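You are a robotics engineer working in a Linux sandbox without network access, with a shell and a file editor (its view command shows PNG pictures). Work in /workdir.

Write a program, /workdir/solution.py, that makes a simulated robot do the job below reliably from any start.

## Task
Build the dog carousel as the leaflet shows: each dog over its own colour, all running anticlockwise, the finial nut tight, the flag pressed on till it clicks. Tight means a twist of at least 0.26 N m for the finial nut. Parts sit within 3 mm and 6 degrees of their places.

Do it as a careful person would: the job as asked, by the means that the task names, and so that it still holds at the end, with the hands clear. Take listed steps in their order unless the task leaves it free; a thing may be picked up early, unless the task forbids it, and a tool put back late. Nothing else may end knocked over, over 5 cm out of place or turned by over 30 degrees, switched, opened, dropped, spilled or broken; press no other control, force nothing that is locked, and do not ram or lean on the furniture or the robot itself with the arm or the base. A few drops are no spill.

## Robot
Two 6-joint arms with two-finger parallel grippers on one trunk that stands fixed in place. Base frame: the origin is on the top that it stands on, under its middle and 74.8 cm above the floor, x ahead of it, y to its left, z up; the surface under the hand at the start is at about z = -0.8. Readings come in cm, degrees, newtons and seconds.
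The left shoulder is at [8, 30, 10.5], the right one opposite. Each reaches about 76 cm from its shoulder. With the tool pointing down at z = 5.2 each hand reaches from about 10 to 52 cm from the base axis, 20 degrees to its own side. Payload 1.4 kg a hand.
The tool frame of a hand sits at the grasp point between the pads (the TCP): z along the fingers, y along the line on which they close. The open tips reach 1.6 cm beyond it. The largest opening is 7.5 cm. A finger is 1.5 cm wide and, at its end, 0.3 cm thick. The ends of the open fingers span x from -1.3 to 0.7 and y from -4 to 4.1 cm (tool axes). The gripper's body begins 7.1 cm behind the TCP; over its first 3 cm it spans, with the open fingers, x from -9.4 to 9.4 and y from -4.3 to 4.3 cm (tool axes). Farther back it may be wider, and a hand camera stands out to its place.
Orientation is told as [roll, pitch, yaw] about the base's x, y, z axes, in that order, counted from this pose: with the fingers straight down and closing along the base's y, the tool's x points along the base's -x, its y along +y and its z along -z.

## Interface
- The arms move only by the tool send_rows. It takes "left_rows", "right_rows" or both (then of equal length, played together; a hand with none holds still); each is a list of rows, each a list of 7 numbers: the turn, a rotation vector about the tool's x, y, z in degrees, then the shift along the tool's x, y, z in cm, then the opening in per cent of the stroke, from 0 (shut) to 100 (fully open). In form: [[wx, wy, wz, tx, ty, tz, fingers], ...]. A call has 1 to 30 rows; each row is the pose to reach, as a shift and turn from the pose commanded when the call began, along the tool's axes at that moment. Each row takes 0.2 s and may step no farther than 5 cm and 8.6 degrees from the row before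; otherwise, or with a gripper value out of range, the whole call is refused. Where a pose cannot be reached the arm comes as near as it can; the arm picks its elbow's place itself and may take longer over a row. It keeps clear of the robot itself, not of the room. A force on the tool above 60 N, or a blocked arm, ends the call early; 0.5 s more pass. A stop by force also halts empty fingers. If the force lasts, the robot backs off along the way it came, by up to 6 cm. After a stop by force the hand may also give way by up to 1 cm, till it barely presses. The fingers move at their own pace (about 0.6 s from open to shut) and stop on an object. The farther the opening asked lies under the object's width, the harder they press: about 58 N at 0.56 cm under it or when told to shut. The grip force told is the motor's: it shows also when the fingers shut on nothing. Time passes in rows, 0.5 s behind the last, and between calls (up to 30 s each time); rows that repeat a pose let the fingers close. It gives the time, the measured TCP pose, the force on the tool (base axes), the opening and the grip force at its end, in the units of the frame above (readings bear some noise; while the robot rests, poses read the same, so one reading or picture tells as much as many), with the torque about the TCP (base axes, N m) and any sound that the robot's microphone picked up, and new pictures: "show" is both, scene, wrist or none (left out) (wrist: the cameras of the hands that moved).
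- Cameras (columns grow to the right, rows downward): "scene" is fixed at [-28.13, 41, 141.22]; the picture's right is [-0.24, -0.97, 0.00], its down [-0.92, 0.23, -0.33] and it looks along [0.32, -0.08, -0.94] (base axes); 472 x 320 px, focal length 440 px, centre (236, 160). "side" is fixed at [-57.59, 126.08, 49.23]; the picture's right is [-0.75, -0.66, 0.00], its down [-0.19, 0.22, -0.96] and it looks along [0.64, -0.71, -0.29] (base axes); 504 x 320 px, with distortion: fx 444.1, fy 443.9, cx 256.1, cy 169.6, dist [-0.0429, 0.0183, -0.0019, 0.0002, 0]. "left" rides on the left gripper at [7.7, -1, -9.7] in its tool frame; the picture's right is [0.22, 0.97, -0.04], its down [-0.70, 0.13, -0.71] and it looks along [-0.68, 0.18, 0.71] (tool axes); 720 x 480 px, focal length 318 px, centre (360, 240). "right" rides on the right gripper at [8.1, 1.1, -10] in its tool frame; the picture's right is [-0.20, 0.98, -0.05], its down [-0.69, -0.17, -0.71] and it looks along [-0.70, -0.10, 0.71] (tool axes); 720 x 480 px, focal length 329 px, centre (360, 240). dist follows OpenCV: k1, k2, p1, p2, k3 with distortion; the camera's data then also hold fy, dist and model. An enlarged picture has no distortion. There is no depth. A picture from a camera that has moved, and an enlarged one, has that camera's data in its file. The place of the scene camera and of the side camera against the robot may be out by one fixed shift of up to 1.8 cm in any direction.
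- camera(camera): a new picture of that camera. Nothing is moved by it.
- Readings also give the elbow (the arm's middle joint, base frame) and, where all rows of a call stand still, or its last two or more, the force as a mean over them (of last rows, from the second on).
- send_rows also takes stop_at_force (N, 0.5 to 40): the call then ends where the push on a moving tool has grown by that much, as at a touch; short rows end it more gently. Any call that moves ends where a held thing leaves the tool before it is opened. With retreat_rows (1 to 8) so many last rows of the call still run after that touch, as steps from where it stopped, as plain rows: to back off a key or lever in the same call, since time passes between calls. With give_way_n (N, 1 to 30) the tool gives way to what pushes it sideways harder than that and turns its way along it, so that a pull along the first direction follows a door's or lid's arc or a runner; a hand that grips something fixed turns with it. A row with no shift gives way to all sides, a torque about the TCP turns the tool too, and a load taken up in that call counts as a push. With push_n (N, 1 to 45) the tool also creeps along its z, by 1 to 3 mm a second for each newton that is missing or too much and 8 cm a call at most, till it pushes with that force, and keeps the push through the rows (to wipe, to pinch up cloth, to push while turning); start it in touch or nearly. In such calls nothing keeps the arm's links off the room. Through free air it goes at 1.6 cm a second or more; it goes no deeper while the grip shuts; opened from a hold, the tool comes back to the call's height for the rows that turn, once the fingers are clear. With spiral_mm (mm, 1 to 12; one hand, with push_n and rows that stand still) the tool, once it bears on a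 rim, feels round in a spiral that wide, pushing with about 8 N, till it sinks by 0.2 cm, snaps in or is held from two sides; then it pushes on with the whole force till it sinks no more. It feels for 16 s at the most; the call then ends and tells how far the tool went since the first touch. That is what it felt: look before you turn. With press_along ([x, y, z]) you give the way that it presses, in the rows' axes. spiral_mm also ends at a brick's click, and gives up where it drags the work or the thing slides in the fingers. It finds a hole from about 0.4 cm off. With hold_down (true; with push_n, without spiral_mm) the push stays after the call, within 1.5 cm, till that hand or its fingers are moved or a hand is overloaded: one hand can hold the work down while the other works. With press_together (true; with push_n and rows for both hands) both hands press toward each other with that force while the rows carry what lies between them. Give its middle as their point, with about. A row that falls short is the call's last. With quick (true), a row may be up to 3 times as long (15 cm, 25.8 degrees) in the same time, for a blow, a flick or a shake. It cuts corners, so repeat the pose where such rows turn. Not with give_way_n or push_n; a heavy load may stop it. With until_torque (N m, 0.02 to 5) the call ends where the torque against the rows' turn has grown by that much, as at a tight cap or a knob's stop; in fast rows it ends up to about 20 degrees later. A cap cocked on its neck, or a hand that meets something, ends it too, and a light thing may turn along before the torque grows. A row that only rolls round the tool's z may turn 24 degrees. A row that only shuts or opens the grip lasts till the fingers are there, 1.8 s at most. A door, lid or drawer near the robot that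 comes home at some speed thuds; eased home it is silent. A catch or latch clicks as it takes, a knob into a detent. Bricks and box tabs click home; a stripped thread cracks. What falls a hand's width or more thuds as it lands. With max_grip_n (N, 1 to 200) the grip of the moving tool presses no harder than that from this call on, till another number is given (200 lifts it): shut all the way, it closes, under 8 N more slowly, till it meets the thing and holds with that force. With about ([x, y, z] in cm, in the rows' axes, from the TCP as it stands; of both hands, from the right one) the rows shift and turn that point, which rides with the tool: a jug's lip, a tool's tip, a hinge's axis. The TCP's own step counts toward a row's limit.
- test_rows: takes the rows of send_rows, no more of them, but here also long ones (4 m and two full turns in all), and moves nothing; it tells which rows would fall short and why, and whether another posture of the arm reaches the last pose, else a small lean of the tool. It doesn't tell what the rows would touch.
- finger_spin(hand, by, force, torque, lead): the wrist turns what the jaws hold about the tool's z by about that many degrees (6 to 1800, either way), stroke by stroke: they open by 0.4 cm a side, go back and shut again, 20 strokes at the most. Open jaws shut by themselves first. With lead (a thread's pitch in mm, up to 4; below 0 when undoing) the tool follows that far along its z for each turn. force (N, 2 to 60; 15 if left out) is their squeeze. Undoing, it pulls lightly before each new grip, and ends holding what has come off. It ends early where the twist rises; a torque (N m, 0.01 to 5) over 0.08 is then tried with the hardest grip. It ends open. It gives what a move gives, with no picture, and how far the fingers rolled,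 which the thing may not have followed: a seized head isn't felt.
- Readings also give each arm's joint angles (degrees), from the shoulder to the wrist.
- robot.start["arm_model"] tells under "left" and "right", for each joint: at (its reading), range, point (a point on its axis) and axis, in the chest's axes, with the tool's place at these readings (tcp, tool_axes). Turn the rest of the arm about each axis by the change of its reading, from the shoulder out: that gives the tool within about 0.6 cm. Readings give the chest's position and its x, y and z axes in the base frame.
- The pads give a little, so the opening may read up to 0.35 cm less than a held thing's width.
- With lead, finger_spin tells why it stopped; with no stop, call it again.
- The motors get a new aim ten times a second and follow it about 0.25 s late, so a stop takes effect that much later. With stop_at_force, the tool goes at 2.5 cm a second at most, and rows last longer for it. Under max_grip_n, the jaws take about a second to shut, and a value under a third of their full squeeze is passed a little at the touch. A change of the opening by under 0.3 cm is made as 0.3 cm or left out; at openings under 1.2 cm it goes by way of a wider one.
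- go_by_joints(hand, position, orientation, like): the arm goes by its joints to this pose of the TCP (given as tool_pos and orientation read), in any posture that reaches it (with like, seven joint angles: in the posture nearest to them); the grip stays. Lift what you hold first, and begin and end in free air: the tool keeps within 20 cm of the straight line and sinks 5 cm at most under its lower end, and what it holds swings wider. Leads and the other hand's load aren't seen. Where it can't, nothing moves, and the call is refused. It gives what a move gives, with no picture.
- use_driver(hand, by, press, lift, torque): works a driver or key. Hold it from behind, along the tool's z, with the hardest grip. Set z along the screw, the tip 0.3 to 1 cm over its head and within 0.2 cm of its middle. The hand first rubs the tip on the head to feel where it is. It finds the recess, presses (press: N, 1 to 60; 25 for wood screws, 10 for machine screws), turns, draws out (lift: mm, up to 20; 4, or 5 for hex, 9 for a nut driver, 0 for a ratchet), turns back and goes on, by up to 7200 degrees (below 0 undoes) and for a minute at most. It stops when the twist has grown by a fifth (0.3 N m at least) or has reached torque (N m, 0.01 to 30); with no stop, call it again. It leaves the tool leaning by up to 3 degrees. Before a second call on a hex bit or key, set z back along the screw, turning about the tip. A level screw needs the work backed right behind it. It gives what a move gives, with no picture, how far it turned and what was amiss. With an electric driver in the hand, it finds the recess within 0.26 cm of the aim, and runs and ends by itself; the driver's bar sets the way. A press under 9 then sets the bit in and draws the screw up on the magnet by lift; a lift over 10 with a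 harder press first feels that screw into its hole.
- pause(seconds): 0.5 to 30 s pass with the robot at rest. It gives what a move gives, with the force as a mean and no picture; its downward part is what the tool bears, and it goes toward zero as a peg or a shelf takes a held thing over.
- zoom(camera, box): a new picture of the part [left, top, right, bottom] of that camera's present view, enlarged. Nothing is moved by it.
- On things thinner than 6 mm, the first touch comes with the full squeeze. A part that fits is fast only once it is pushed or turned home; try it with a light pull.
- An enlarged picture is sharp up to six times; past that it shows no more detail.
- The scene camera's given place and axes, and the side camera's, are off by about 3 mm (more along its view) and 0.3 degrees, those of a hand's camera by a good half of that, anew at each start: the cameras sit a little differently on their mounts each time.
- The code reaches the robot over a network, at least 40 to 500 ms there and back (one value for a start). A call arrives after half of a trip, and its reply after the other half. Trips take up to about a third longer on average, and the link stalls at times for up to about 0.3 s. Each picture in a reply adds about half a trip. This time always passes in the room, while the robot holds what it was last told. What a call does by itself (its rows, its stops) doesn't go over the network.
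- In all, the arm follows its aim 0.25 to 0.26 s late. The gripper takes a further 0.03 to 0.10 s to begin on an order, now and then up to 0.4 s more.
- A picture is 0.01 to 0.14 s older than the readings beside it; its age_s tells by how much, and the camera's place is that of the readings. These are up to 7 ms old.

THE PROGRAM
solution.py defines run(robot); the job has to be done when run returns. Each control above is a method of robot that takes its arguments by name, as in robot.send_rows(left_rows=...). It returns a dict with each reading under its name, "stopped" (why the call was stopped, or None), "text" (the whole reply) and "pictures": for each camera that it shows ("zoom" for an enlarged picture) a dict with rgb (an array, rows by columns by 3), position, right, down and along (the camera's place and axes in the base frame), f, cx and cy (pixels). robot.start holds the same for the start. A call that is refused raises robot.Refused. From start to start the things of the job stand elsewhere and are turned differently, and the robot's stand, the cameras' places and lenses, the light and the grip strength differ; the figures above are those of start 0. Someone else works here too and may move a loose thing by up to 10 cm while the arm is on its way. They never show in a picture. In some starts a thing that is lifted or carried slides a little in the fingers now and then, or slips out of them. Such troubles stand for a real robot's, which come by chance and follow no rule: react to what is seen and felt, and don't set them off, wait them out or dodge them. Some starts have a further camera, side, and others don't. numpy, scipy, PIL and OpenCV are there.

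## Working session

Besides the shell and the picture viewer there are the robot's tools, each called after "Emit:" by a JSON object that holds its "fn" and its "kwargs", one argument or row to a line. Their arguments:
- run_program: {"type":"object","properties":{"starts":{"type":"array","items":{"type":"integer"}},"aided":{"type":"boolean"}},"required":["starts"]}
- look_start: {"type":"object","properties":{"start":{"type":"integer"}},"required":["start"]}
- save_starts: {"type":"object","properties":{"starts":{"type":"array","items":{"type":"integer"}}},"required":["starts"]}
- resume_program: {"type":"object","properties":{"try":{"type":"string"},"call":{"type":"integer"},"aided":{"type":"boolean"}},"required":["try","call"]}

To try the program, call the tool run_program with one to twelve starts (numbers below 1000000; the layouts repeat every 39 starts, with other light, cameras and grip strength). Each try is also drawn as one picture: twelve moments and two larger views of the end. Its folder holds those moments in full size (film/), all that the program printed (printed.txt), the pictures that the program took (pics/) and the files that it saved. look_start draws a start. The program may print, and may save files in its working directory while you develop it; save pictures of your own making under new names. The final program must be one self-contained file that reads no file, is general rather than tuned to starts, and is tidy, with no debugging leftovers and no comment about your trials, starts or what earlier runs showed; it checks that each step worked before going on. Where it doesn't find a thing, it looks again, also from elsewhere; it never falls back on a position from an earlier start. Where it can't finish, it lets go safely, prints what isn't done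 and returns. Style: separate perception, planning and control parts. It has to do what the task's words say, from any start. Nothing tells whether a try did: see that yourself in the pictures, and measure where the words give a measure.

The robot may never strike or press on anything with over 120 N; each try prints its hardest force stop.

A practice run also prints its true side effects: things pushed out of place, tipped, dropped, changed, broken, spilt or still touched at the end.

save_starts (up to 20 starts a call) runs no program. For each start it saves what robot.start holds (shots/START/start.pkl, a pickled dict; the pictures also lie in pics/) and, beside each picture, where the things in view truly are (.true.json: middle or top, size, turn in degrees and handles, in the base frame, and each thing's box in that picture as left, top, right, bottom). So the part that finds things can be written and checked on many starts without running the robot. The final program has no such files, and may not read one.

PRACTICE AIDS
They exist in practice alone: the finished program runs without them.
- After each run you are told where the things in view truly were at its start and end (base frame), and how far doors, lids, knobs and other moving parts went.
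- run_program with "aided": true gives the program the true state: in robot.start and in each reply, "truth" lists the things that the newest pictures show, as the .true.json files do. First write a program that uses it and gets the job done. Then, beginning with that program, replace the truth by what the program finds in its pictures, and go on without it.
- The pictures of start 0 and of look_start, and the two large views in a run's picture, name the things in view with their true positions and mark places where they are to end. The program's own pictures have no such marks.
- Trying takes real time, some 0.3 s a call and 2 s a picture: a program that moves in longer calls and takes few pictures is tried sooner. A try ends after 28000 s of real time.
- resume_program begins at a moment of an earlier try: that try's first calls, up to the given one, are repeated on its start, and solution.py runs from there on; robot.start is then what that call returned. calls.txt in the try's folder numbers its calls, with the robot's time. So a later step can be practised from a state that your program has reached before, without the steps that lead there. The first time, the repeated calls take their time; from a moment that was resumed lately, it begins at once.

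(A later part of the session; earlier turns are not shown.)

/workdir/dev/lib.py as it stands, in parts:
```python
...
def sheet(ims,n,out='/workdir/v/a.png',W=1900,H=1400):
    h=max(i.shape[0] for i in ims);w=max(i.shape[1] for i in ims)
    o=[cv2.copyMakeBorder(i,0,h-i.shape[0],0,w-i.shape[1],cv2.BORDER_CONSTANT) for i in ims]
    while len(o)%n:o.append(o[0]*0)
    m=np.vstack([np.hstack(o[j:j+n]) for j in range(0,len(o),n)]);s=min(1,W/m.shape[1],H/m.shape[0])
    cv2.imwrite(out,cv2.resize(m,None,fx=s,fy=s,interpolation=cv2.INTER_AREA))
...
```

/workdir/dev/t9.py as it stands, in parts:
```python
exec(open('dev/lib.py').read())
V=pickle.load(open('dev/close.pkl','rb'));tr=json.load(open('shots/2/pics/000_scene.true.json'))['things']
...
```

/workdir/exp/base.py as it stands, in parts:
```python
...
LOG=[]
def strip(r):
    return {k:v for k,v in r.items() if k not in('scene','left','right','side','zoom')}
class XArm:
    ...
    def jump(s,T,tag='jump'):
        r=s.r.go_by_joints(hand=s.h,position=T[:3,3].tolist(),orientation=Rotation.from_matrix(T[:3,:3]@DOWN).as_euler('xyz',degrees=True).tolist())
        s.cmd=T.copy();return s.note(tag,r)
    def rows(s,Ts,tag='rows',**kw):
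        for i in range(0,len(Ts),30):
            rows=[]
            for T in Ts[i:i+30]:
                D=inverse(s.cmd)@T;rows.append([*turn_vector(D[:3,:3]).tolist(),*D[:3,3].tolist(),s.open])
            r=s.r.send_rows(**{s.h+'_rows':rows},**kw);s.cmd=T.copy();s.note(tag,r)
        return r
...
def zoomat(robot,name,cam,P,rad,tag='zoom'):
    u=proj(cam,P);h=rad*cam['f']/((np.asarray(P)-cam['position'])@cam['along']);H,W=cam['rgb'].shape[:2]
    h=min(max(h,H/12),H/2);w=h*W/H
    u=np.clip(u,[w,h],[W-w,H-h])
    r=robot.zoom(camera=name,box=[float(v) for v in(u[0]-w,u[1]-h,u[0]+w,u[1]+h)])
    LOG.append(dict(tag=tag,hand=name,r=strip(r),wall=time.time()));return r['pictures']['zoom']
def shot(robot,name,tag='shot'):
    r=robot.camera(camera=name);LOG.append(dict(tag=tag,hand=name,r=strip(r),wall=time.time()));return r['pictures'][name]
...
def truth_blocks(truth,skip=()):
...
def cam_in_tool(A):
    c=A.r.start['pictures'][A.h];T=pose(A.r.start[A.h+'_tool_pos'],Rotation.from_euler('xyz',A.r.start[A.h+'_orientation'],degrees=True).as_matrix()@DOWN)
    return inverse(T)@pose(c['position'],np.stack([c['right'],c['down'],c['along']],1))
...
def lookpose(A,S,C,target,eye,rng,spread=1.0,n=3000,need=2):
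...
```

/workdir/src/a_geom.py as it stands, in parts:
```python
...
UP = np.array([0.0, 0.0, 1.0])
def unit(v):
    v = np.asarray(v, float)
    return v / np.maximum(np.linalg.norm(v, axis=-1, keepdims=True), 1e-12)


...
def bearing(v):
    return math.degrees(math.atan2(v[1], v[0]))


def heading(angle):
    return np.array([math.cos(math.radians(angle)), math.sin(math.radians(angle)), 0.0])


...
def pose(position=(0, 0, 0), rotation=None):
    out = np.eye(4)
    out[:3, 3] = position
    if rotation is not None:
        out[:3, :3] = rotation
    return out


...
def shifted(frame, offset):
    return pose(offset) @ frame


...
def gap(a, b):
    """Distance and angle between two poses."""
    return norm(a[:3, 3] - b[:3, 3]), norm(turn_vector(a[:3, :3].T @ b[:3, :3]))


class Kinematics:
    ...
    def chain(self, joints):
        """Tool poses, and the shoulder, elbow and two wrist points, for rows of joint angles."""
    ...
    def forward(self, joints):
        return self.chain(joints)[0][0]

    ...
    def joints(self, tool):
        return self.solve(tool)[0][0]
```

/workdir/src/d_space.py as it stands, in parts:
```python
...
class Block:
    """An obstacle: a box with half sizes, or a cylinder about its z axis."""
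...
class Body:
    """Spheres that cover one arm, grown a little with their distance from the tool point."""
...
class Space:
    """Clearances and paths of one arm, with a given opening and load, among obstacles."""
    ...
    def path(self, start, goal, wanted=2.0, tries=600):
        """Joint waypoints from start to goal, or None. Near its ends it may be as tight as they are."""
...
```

View /workdir/v/a.png

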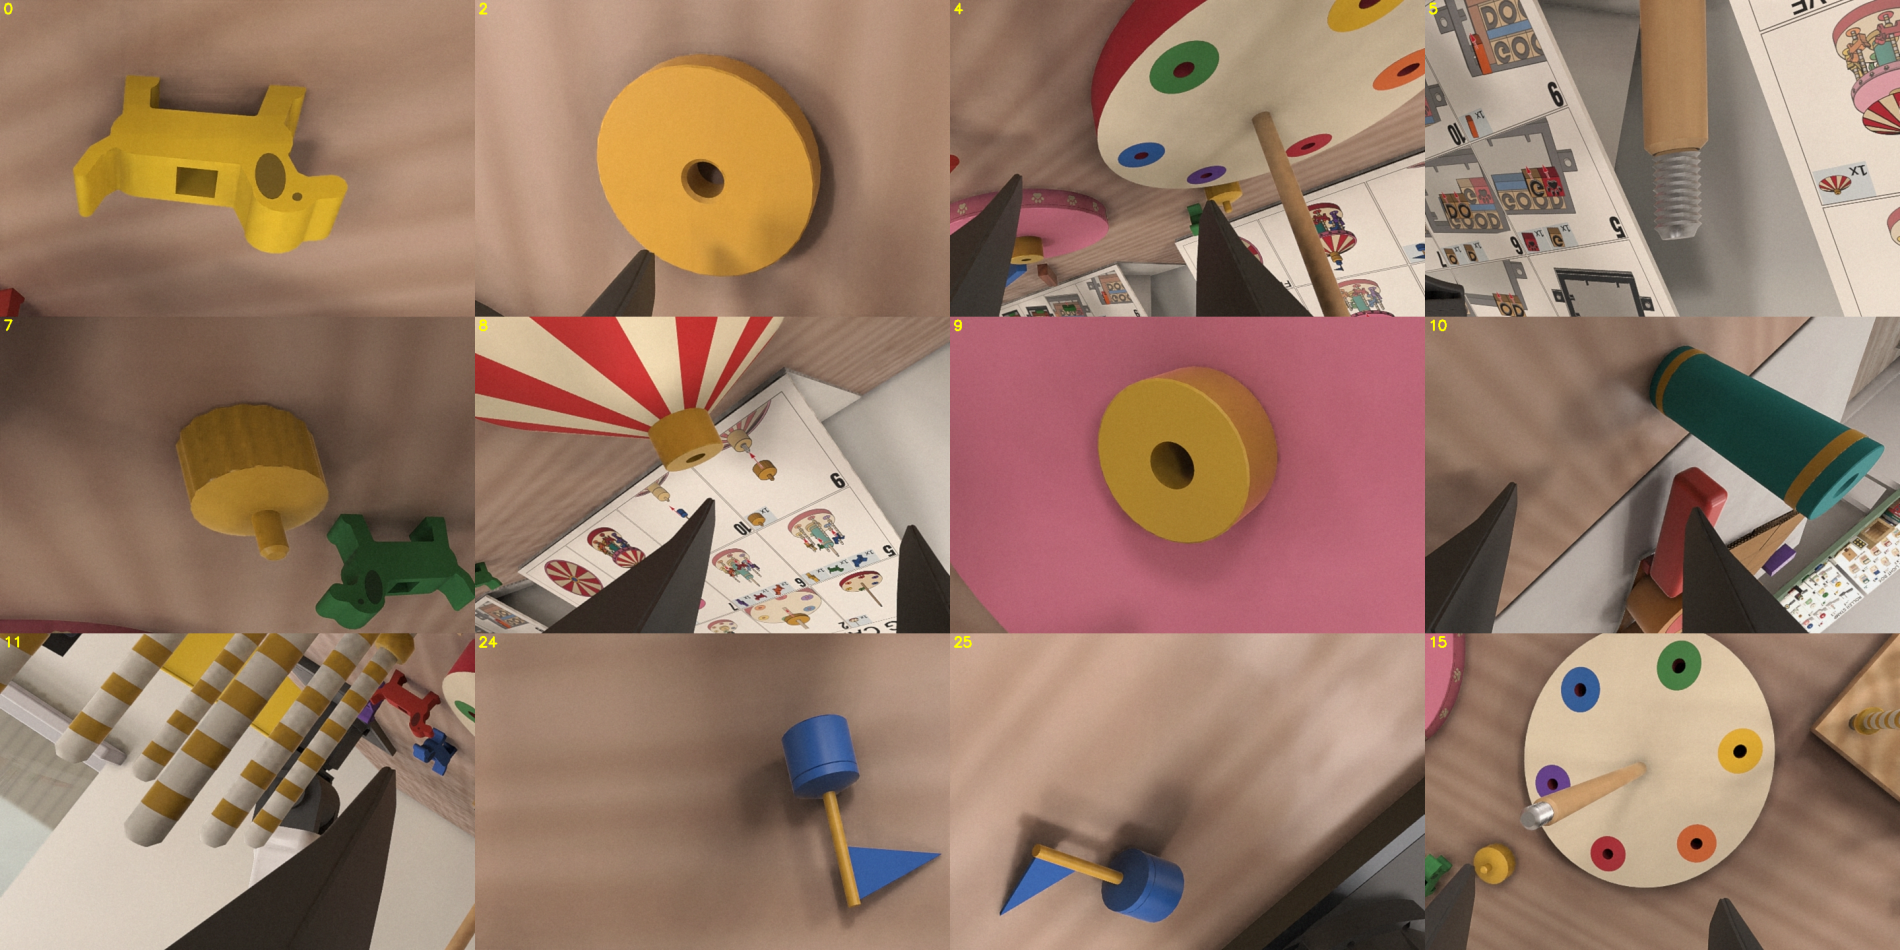

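View /workdir/v/b.png

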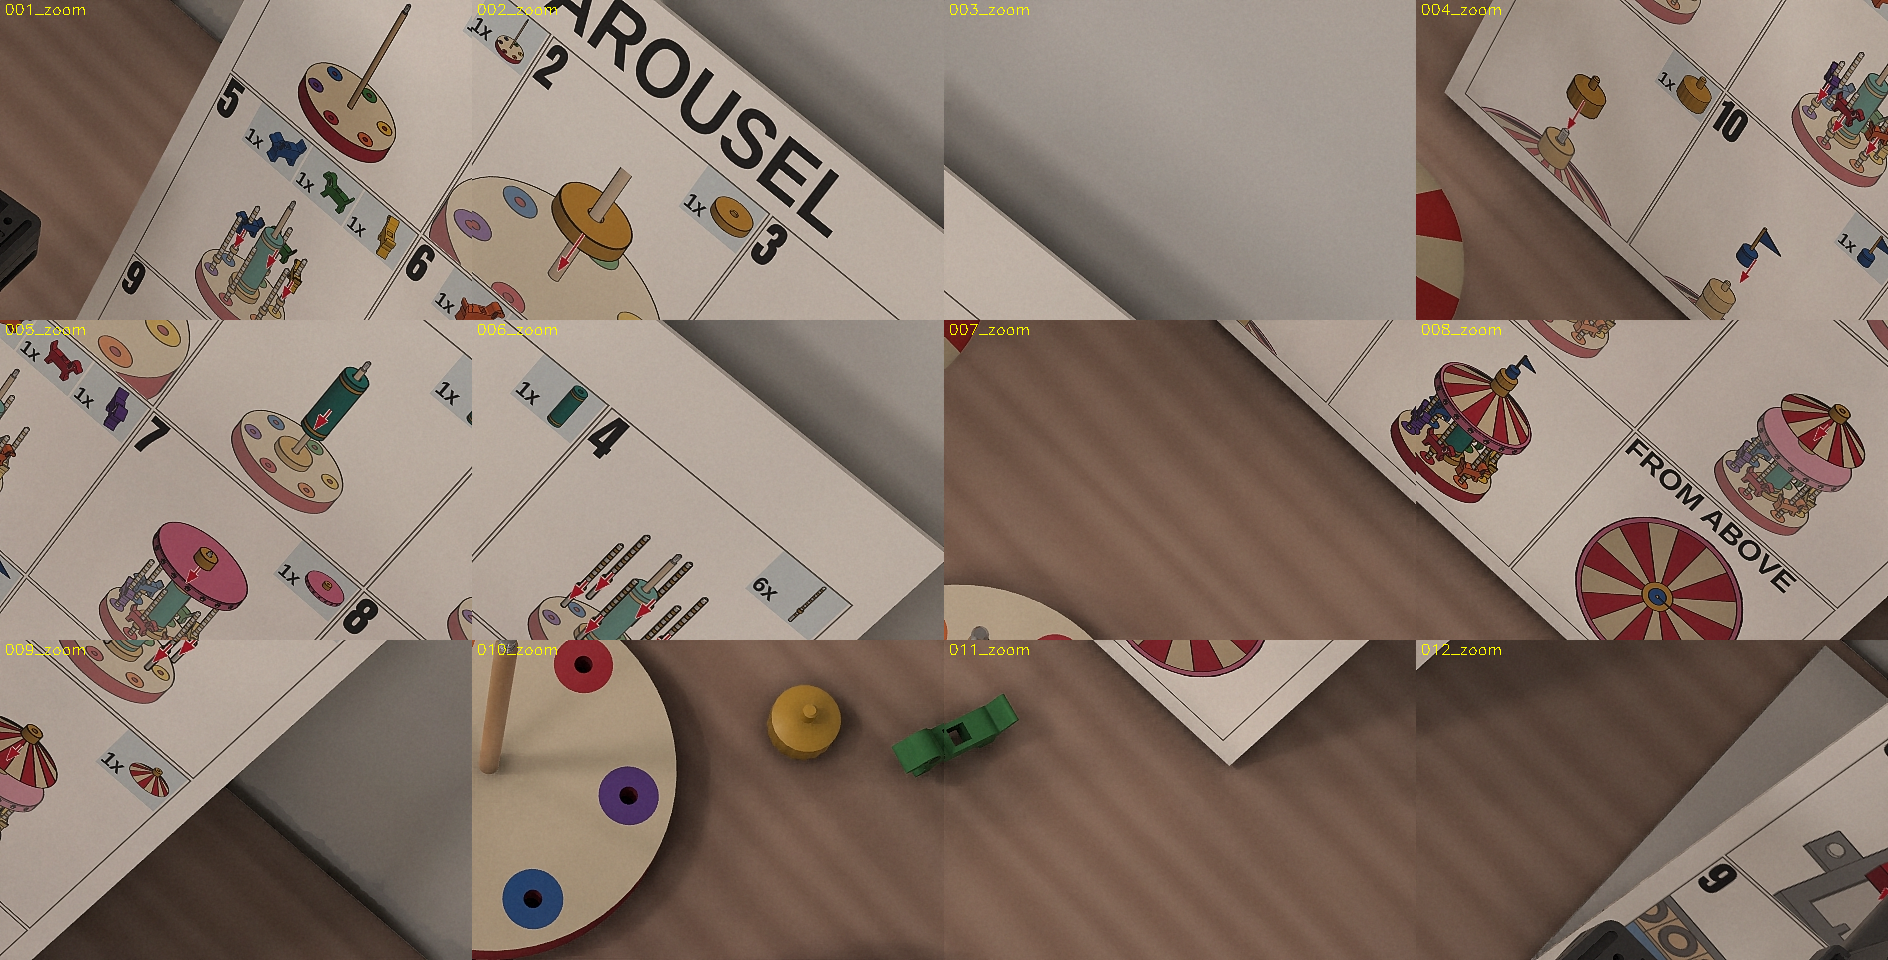

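View /workdir/v/m0.png

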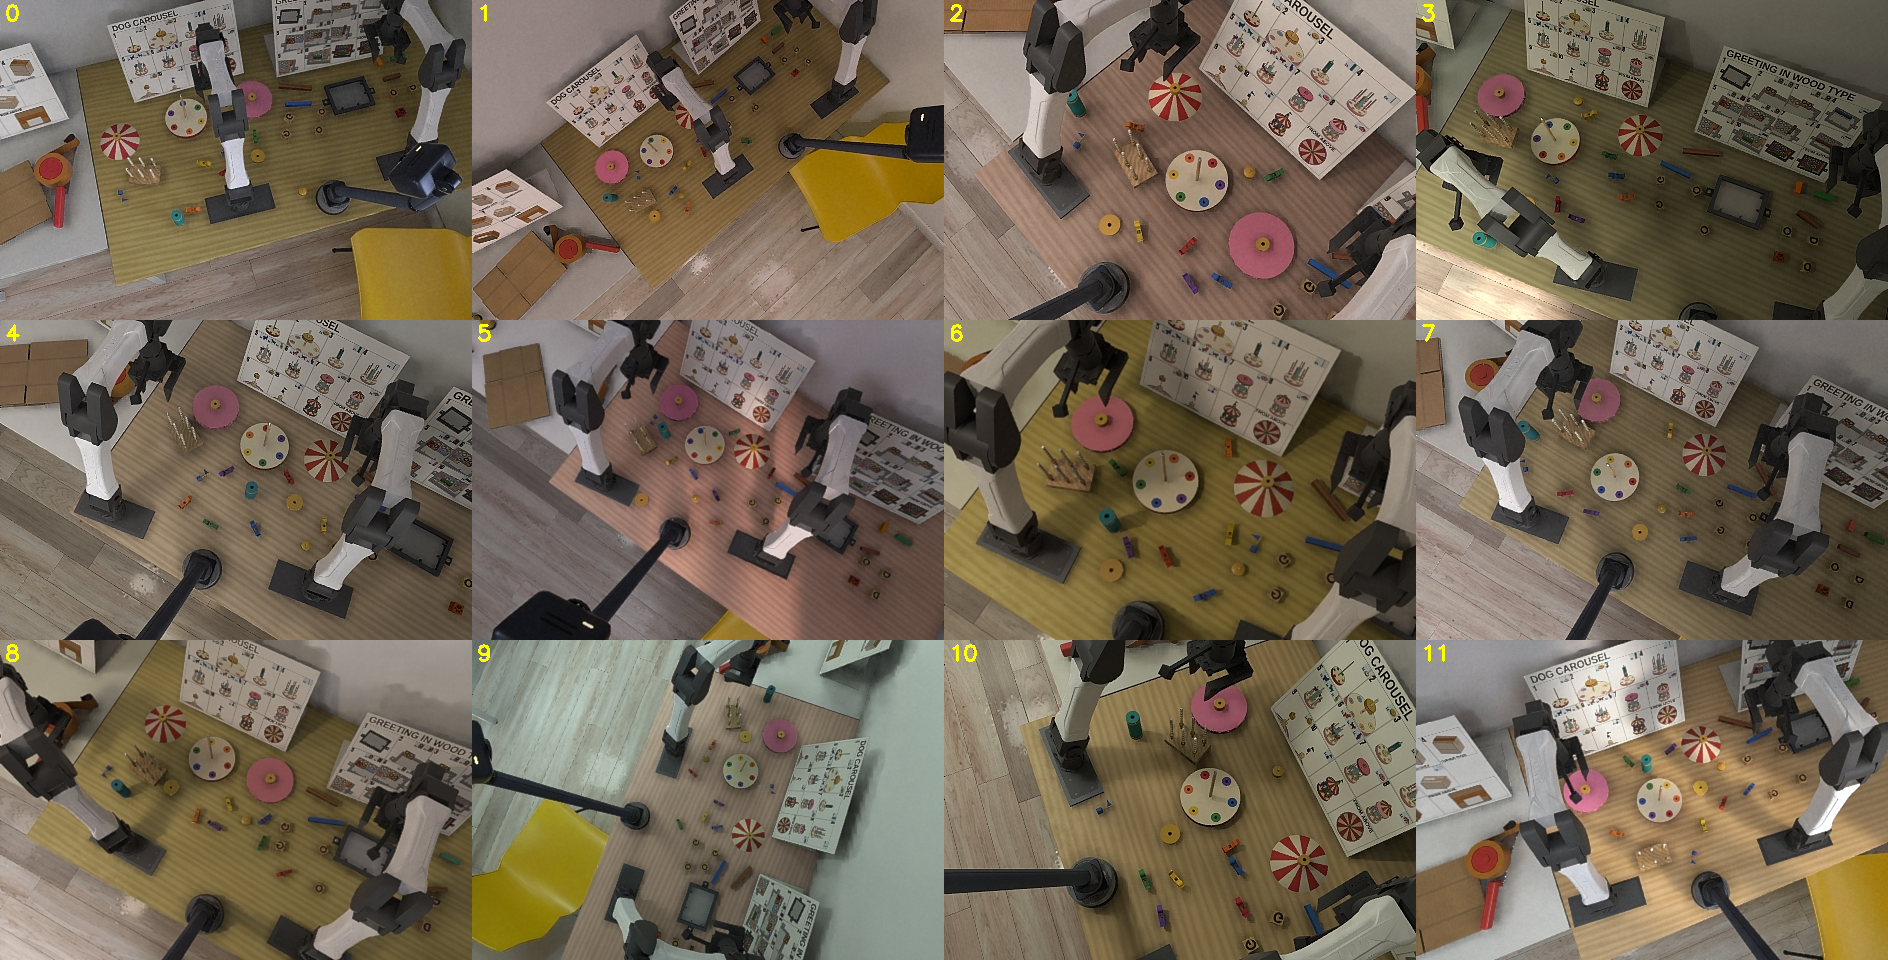

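Emit:
{"fn": "save_starts", "kwargs": {
  "starts": [41,80,119,62,101,44,83,50,89,70,109,55]
}}

```text
shots/41: start.pkl, pics/000_scene.true.json, pics/000_right.true.json, pics/000_left.true.json, pics/000_side.true.json
shots/80: start.pkl, pics/000_scene.true.json, pics/000_right.true.json, pics/000_left.true.json, pics/000_side.true.json
shots/119: start.pkl, pics/000_scene.true.json, pics/000_right.true.json, pics/000_left.true.json, pics/000_side.true.json
shots/62: start.pkl, pics/000_scene.true.json, pics/000_right.true.json, pics/000_left.true.json, pics/000_side.true.json
shots/101: start.pkl, pics/000_scene.true.json, pics/000_right.true.json, pics/000_left.true.json, pics/000_side.true.json
shots/44: start.pkl, pics/000_scene.true.json, pics/000_right.true.json, pics/000_left.true.json, pics/000_side.true.json
shots/83: start.pkl, pics/000_scene.true.json, pics/000_right.true.json, pics/000_left.true.json, pics/000_side.true.json
shots/50: start.pkl, pics/000_scene.true.json, pics/000_right.true.json, pics/000_left.true.json, pics/000_side.true.json
shots/89: start.pkl, pics/000_scene.true.json, pics/000_right.true.json, pics/000_left.true.json, pics/000_side.true.json
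shots/70: start.pkl, pics/000_scene.true.json, pics/000_right.true.json, pics/000_left.true.json, pics/000_side.true.json
shots/109: start.pkl, pics/000_scene.true.json, pics/000_right.true.json, pics/000_left.true.json, pics/000_side.true.json
shots/55: start.pkl, pics/000_scene.true.json, pics/000_right.true.json, pics/000_left.true.json, pics/000_side.true.json
```

```bash
cd /workdir && python3 - <<'E'
import json,cv2,numpy as np
exec(open('dev/lib.py').read())
ims=[]
for s in [2,41,80,119,62,101,5,44,83,11,50,89,31,70,109,55]:
    t=json.load(open(f'shots/{s}/pics/000_scene.true.json'))['things']
    print(s,t[0]['centre'],t[0]['yaw'],t[0]['size'],[(x['name'][:6],x['tilt']) for x in t if x['tilt']],t[1]['centre'],t[6]['centre'],t[6]['yaw'])
    im=cv2.imread(f'shots/{s}/pics/000_scene.png');cv2.putText(im,str(s),(5,20),0,.7,(0,255,255),2);ims.append(im)
sheet(ims,4)
E
```

```text
2 [31.5, 4.7, 8.7] 96.0 [14.8, 14.8, 19.1] [] [9.4, 10.2, -0.4] [19.7, -5.4, 0.6] 1.0
41 [31.5, 4.7, 8.7] 96.0 [14.8, 14.8, 19.1] [] [9.4, 10.2, -0.4] [19.7, -5.4, 0.6] 1.0
80 [31.5, 4.7, 8.7] 96.0 [14.8, 14.8, 19.1] [] [9.4, 10.2, -0.4] [19.7, -5.4, 0.6] 1.0
119 [31.5, 4.7, 8.7] 96.0 [14.8, 14.8, 19.1] [] [9.4, 10.2, -0.4] [19.7, -5.4, 0.6] 1.0
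62 [31.1, 23.4, 8.2] -141.0 [14.0, 14.0, 18.1] [] [47.3, 14.3, -0.3] [11.7, 10.5, 0.6] 60.0
101 [31.2, 23.4, 8.2] -145.0 [14.0, 14.0, 18.1] [] [47.3, 14.3, -0.3] [11.7, 10.5, 0.6] 60.0
5 [32.9, 3.6, 8.5] -109.0 [14.3, 14.3, 18.4] [('carous', 90)] [5.6, 15.7, -0.2] [9.2, -11.5, 0.8] -69.0
44 [32.9, 3.6, 8.5] -109.0 [14.3, 14.3, 18.4] [] [5.6, 15.7, -0.2] [33.1, -22.2, 0.8] 173.0
83 [32.9, 3.6, 8.5] -109.0 [14.3, 14.3, 18.4] [] [5.6, 15.7, -0.2] [33.1, -22.2, 0.8] 173.0
11 [30.2, 6.2, 8.7] -72.0 [14.0, 14.0, 18.0] [] [30.6, -7.5, 0.2] [23.3, -12.4, 1.1] 140.0
50 [30.2, 6.2, 8.7] -72.0 [14.0, 14.0, 18.0] [] [30.6, -7.5, 0.2] [23.3, -12.4, 1.1] 140.0
89 [30.2, 6.2, 8.7] -72.0 [14.0, 14.0, 18.0] [] [30.6, -7.5, 0.2] [23.3, -12.4, 1.1] 140.0
31 [35.8, -0.1, 8.7] -105.0 [14.0, 14.0, 18.0] [] [4.0, 12.6, 0.2] [14.6, -27.3, 1.1] -76.0
70 [35.8, -0.1, 8.7] -105.0 [14.0, 14.0, 18.0] [] [4.0, 12.6, 0.2] [14.6, -27.3, 1.1] -76.0
109 [35.8, -0.1, 8.7] -105.0 [14.0, 14.0, 18.0] [] [4.0, 12.6, 0.2] [14.6, -27.3, 1.1] -76.0
55 [41.2, 20.8, 8.6] -98.0 [14.4, 14.4, 18.5] [] [41.9, 44.8, -0.2] [31.1, 0.0, 0.8] 59.0
```

View /workdir/v/a.png

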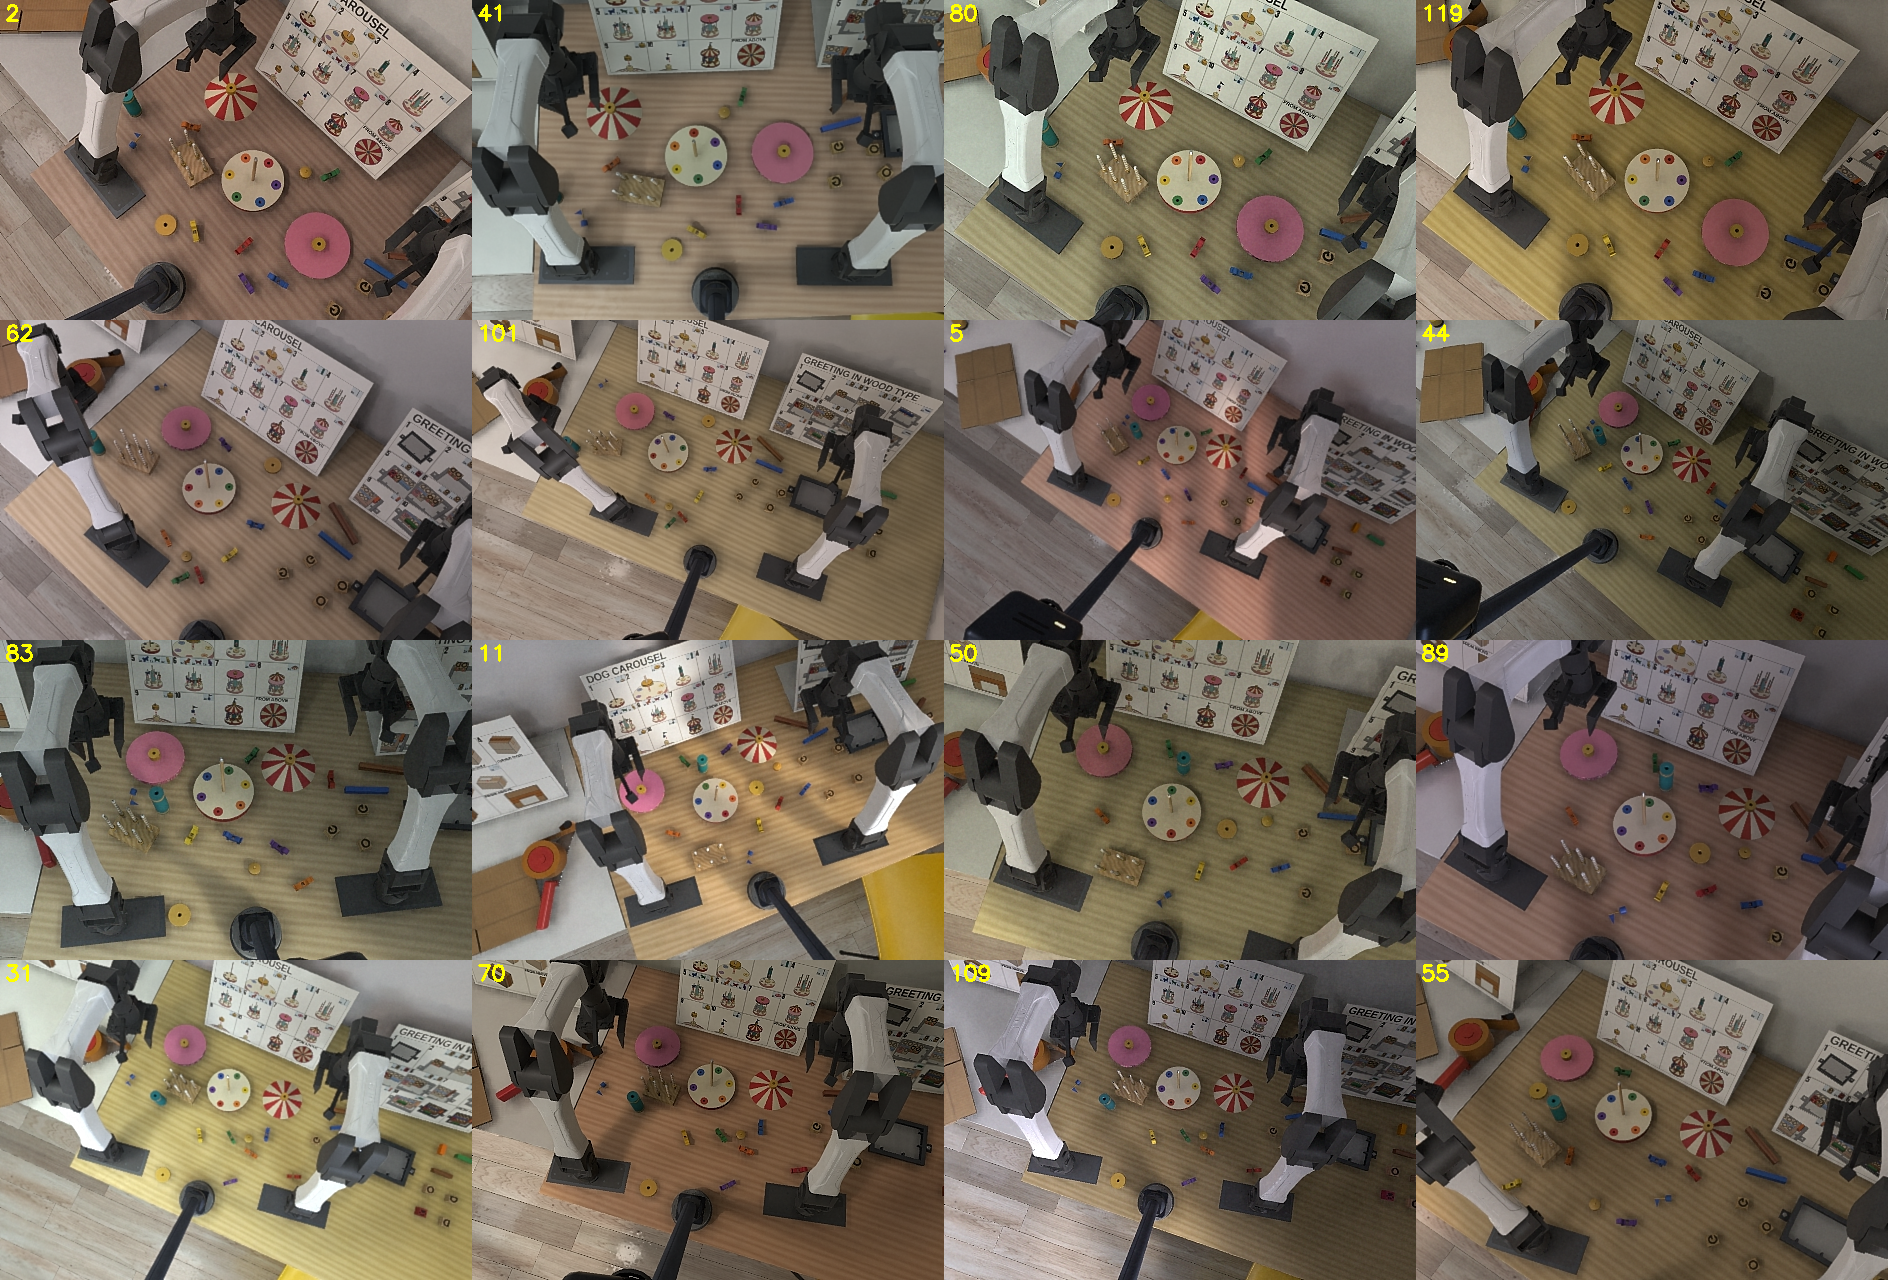

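```bash
cd /workdir && cat > exp/e4.py <<'E'
def main(robot):
    tr=robot.start['truth'];rng=np.random.default_rng(1);z0=tr[0]['foot_top_z'][0]
    arms={h:XArm(robot,h) for h in('left','right')};S={};C={}
    B=truth_blocks(tr);del B[6]
    B.append(Block(pose([72,0,10]),[15,100,12]))
    park=np.array([-110,-10,100,60,90,0.])
    def go(A,q,w=4):
        p=S[A.h].path(A.K.joints(A.cmd),q,w,300)
        if p is None: print('no path');return False
        Ts=[]
        for a,b in zip(p,p[1:]):
            n=1
            while True:
                t=list(A.K.chain(a+np.linspace(0,1,n+1)[:,None]*(b-a))[0])
                if all(gap(x,y)[0]<4.5 and gap(x,y)[1]<8 for x,y in zip(t,t[1:])):break
                n+=1
            Ts+=t[1:]
        A.rows(Ts+[Ts[-1]],'travel');return True
    for h,A in arms.items():
        C[h]=cam_in_tool(A);S[h]=Space(Body(A.K,C[h][:3,3]),B,z0+2.5,7.5)
        A.jump(shifted(A.cmd,[0,0,1.5]));go(A,park)
    c=shot(robot,'scene','scene');H,W=c['rgb'].shape[:2]
    for j in range(3):
        for i in range(3):
            r=robot.zoom(camera='scene',box=[W*i/3,H*j/3,W*(i+1)/3,H*(j+1)/3]);LOG.append(dict(tag='tile',r=strip(r)))
    for t in tr:
        if 'pole' not in t['name']: zoomat(robot,'scene',c,t['centre'],max(t['size'])*.62)
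    zoomat(robot,'scene',c,np.mean([t['centre'] for t in tr if 'pole' in t['name']] or [tr[0]['centre']],0),9)
    for h,n in(('left',44),('right',14)):
        A=arms[h];K=A.K;Q=[]
        for k in range(n*8):
            t=tr[0] if k%3==0 else tr[rng.integers(len(tr))]
            p=np.array(t['centre']);p[2]=z0+(rng.uniform(1,14) if t is tr[0] else 1.5)
            e=unit(heading(bearing(K.base-p)+rng.uniform(-110,110))+UP*rng.uniform(.5,1.8))*rng.uniform(17,26)
            T=lookpose(A,S[h],C[h],p,p+e,rng,1.5,n=1500,need=3.8)
            if T is not None:Q.append(K.joints(T))
            if len(Q)==n:break
        while Q:
            q=Q.pop(int(np.argmin([np.abs((x-K.joints(A.cmd))*[2,2,2,1,1,.5]).max() for x in Q])))
            if go(A,q,3.5): shot(robot,h,'look')
        if h=='left':
            p=np.array(tr[0]['centre']);p[2]=z0+2
            T=lookpose(A,S[h],C[h],p,p+unit(heading(bearing(K.base-p))+UP*.9)*22,rng,2,n=6000,need=3.8)
            if T is not None and go(A,K.joints(T),3.5):
                for k in range(12):
                    A.rows([K.forward(K.joints(T)+rng.choice([-1,1],6)*rng.uniform(.6,1.1,6))]*2,'small');shot(robot,h,'near')
        go(A,park)
E
cat src/a_geom.py src/d_space.py exp/base.py exp/e4.py > solution.py
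```

```text
(no output)
```

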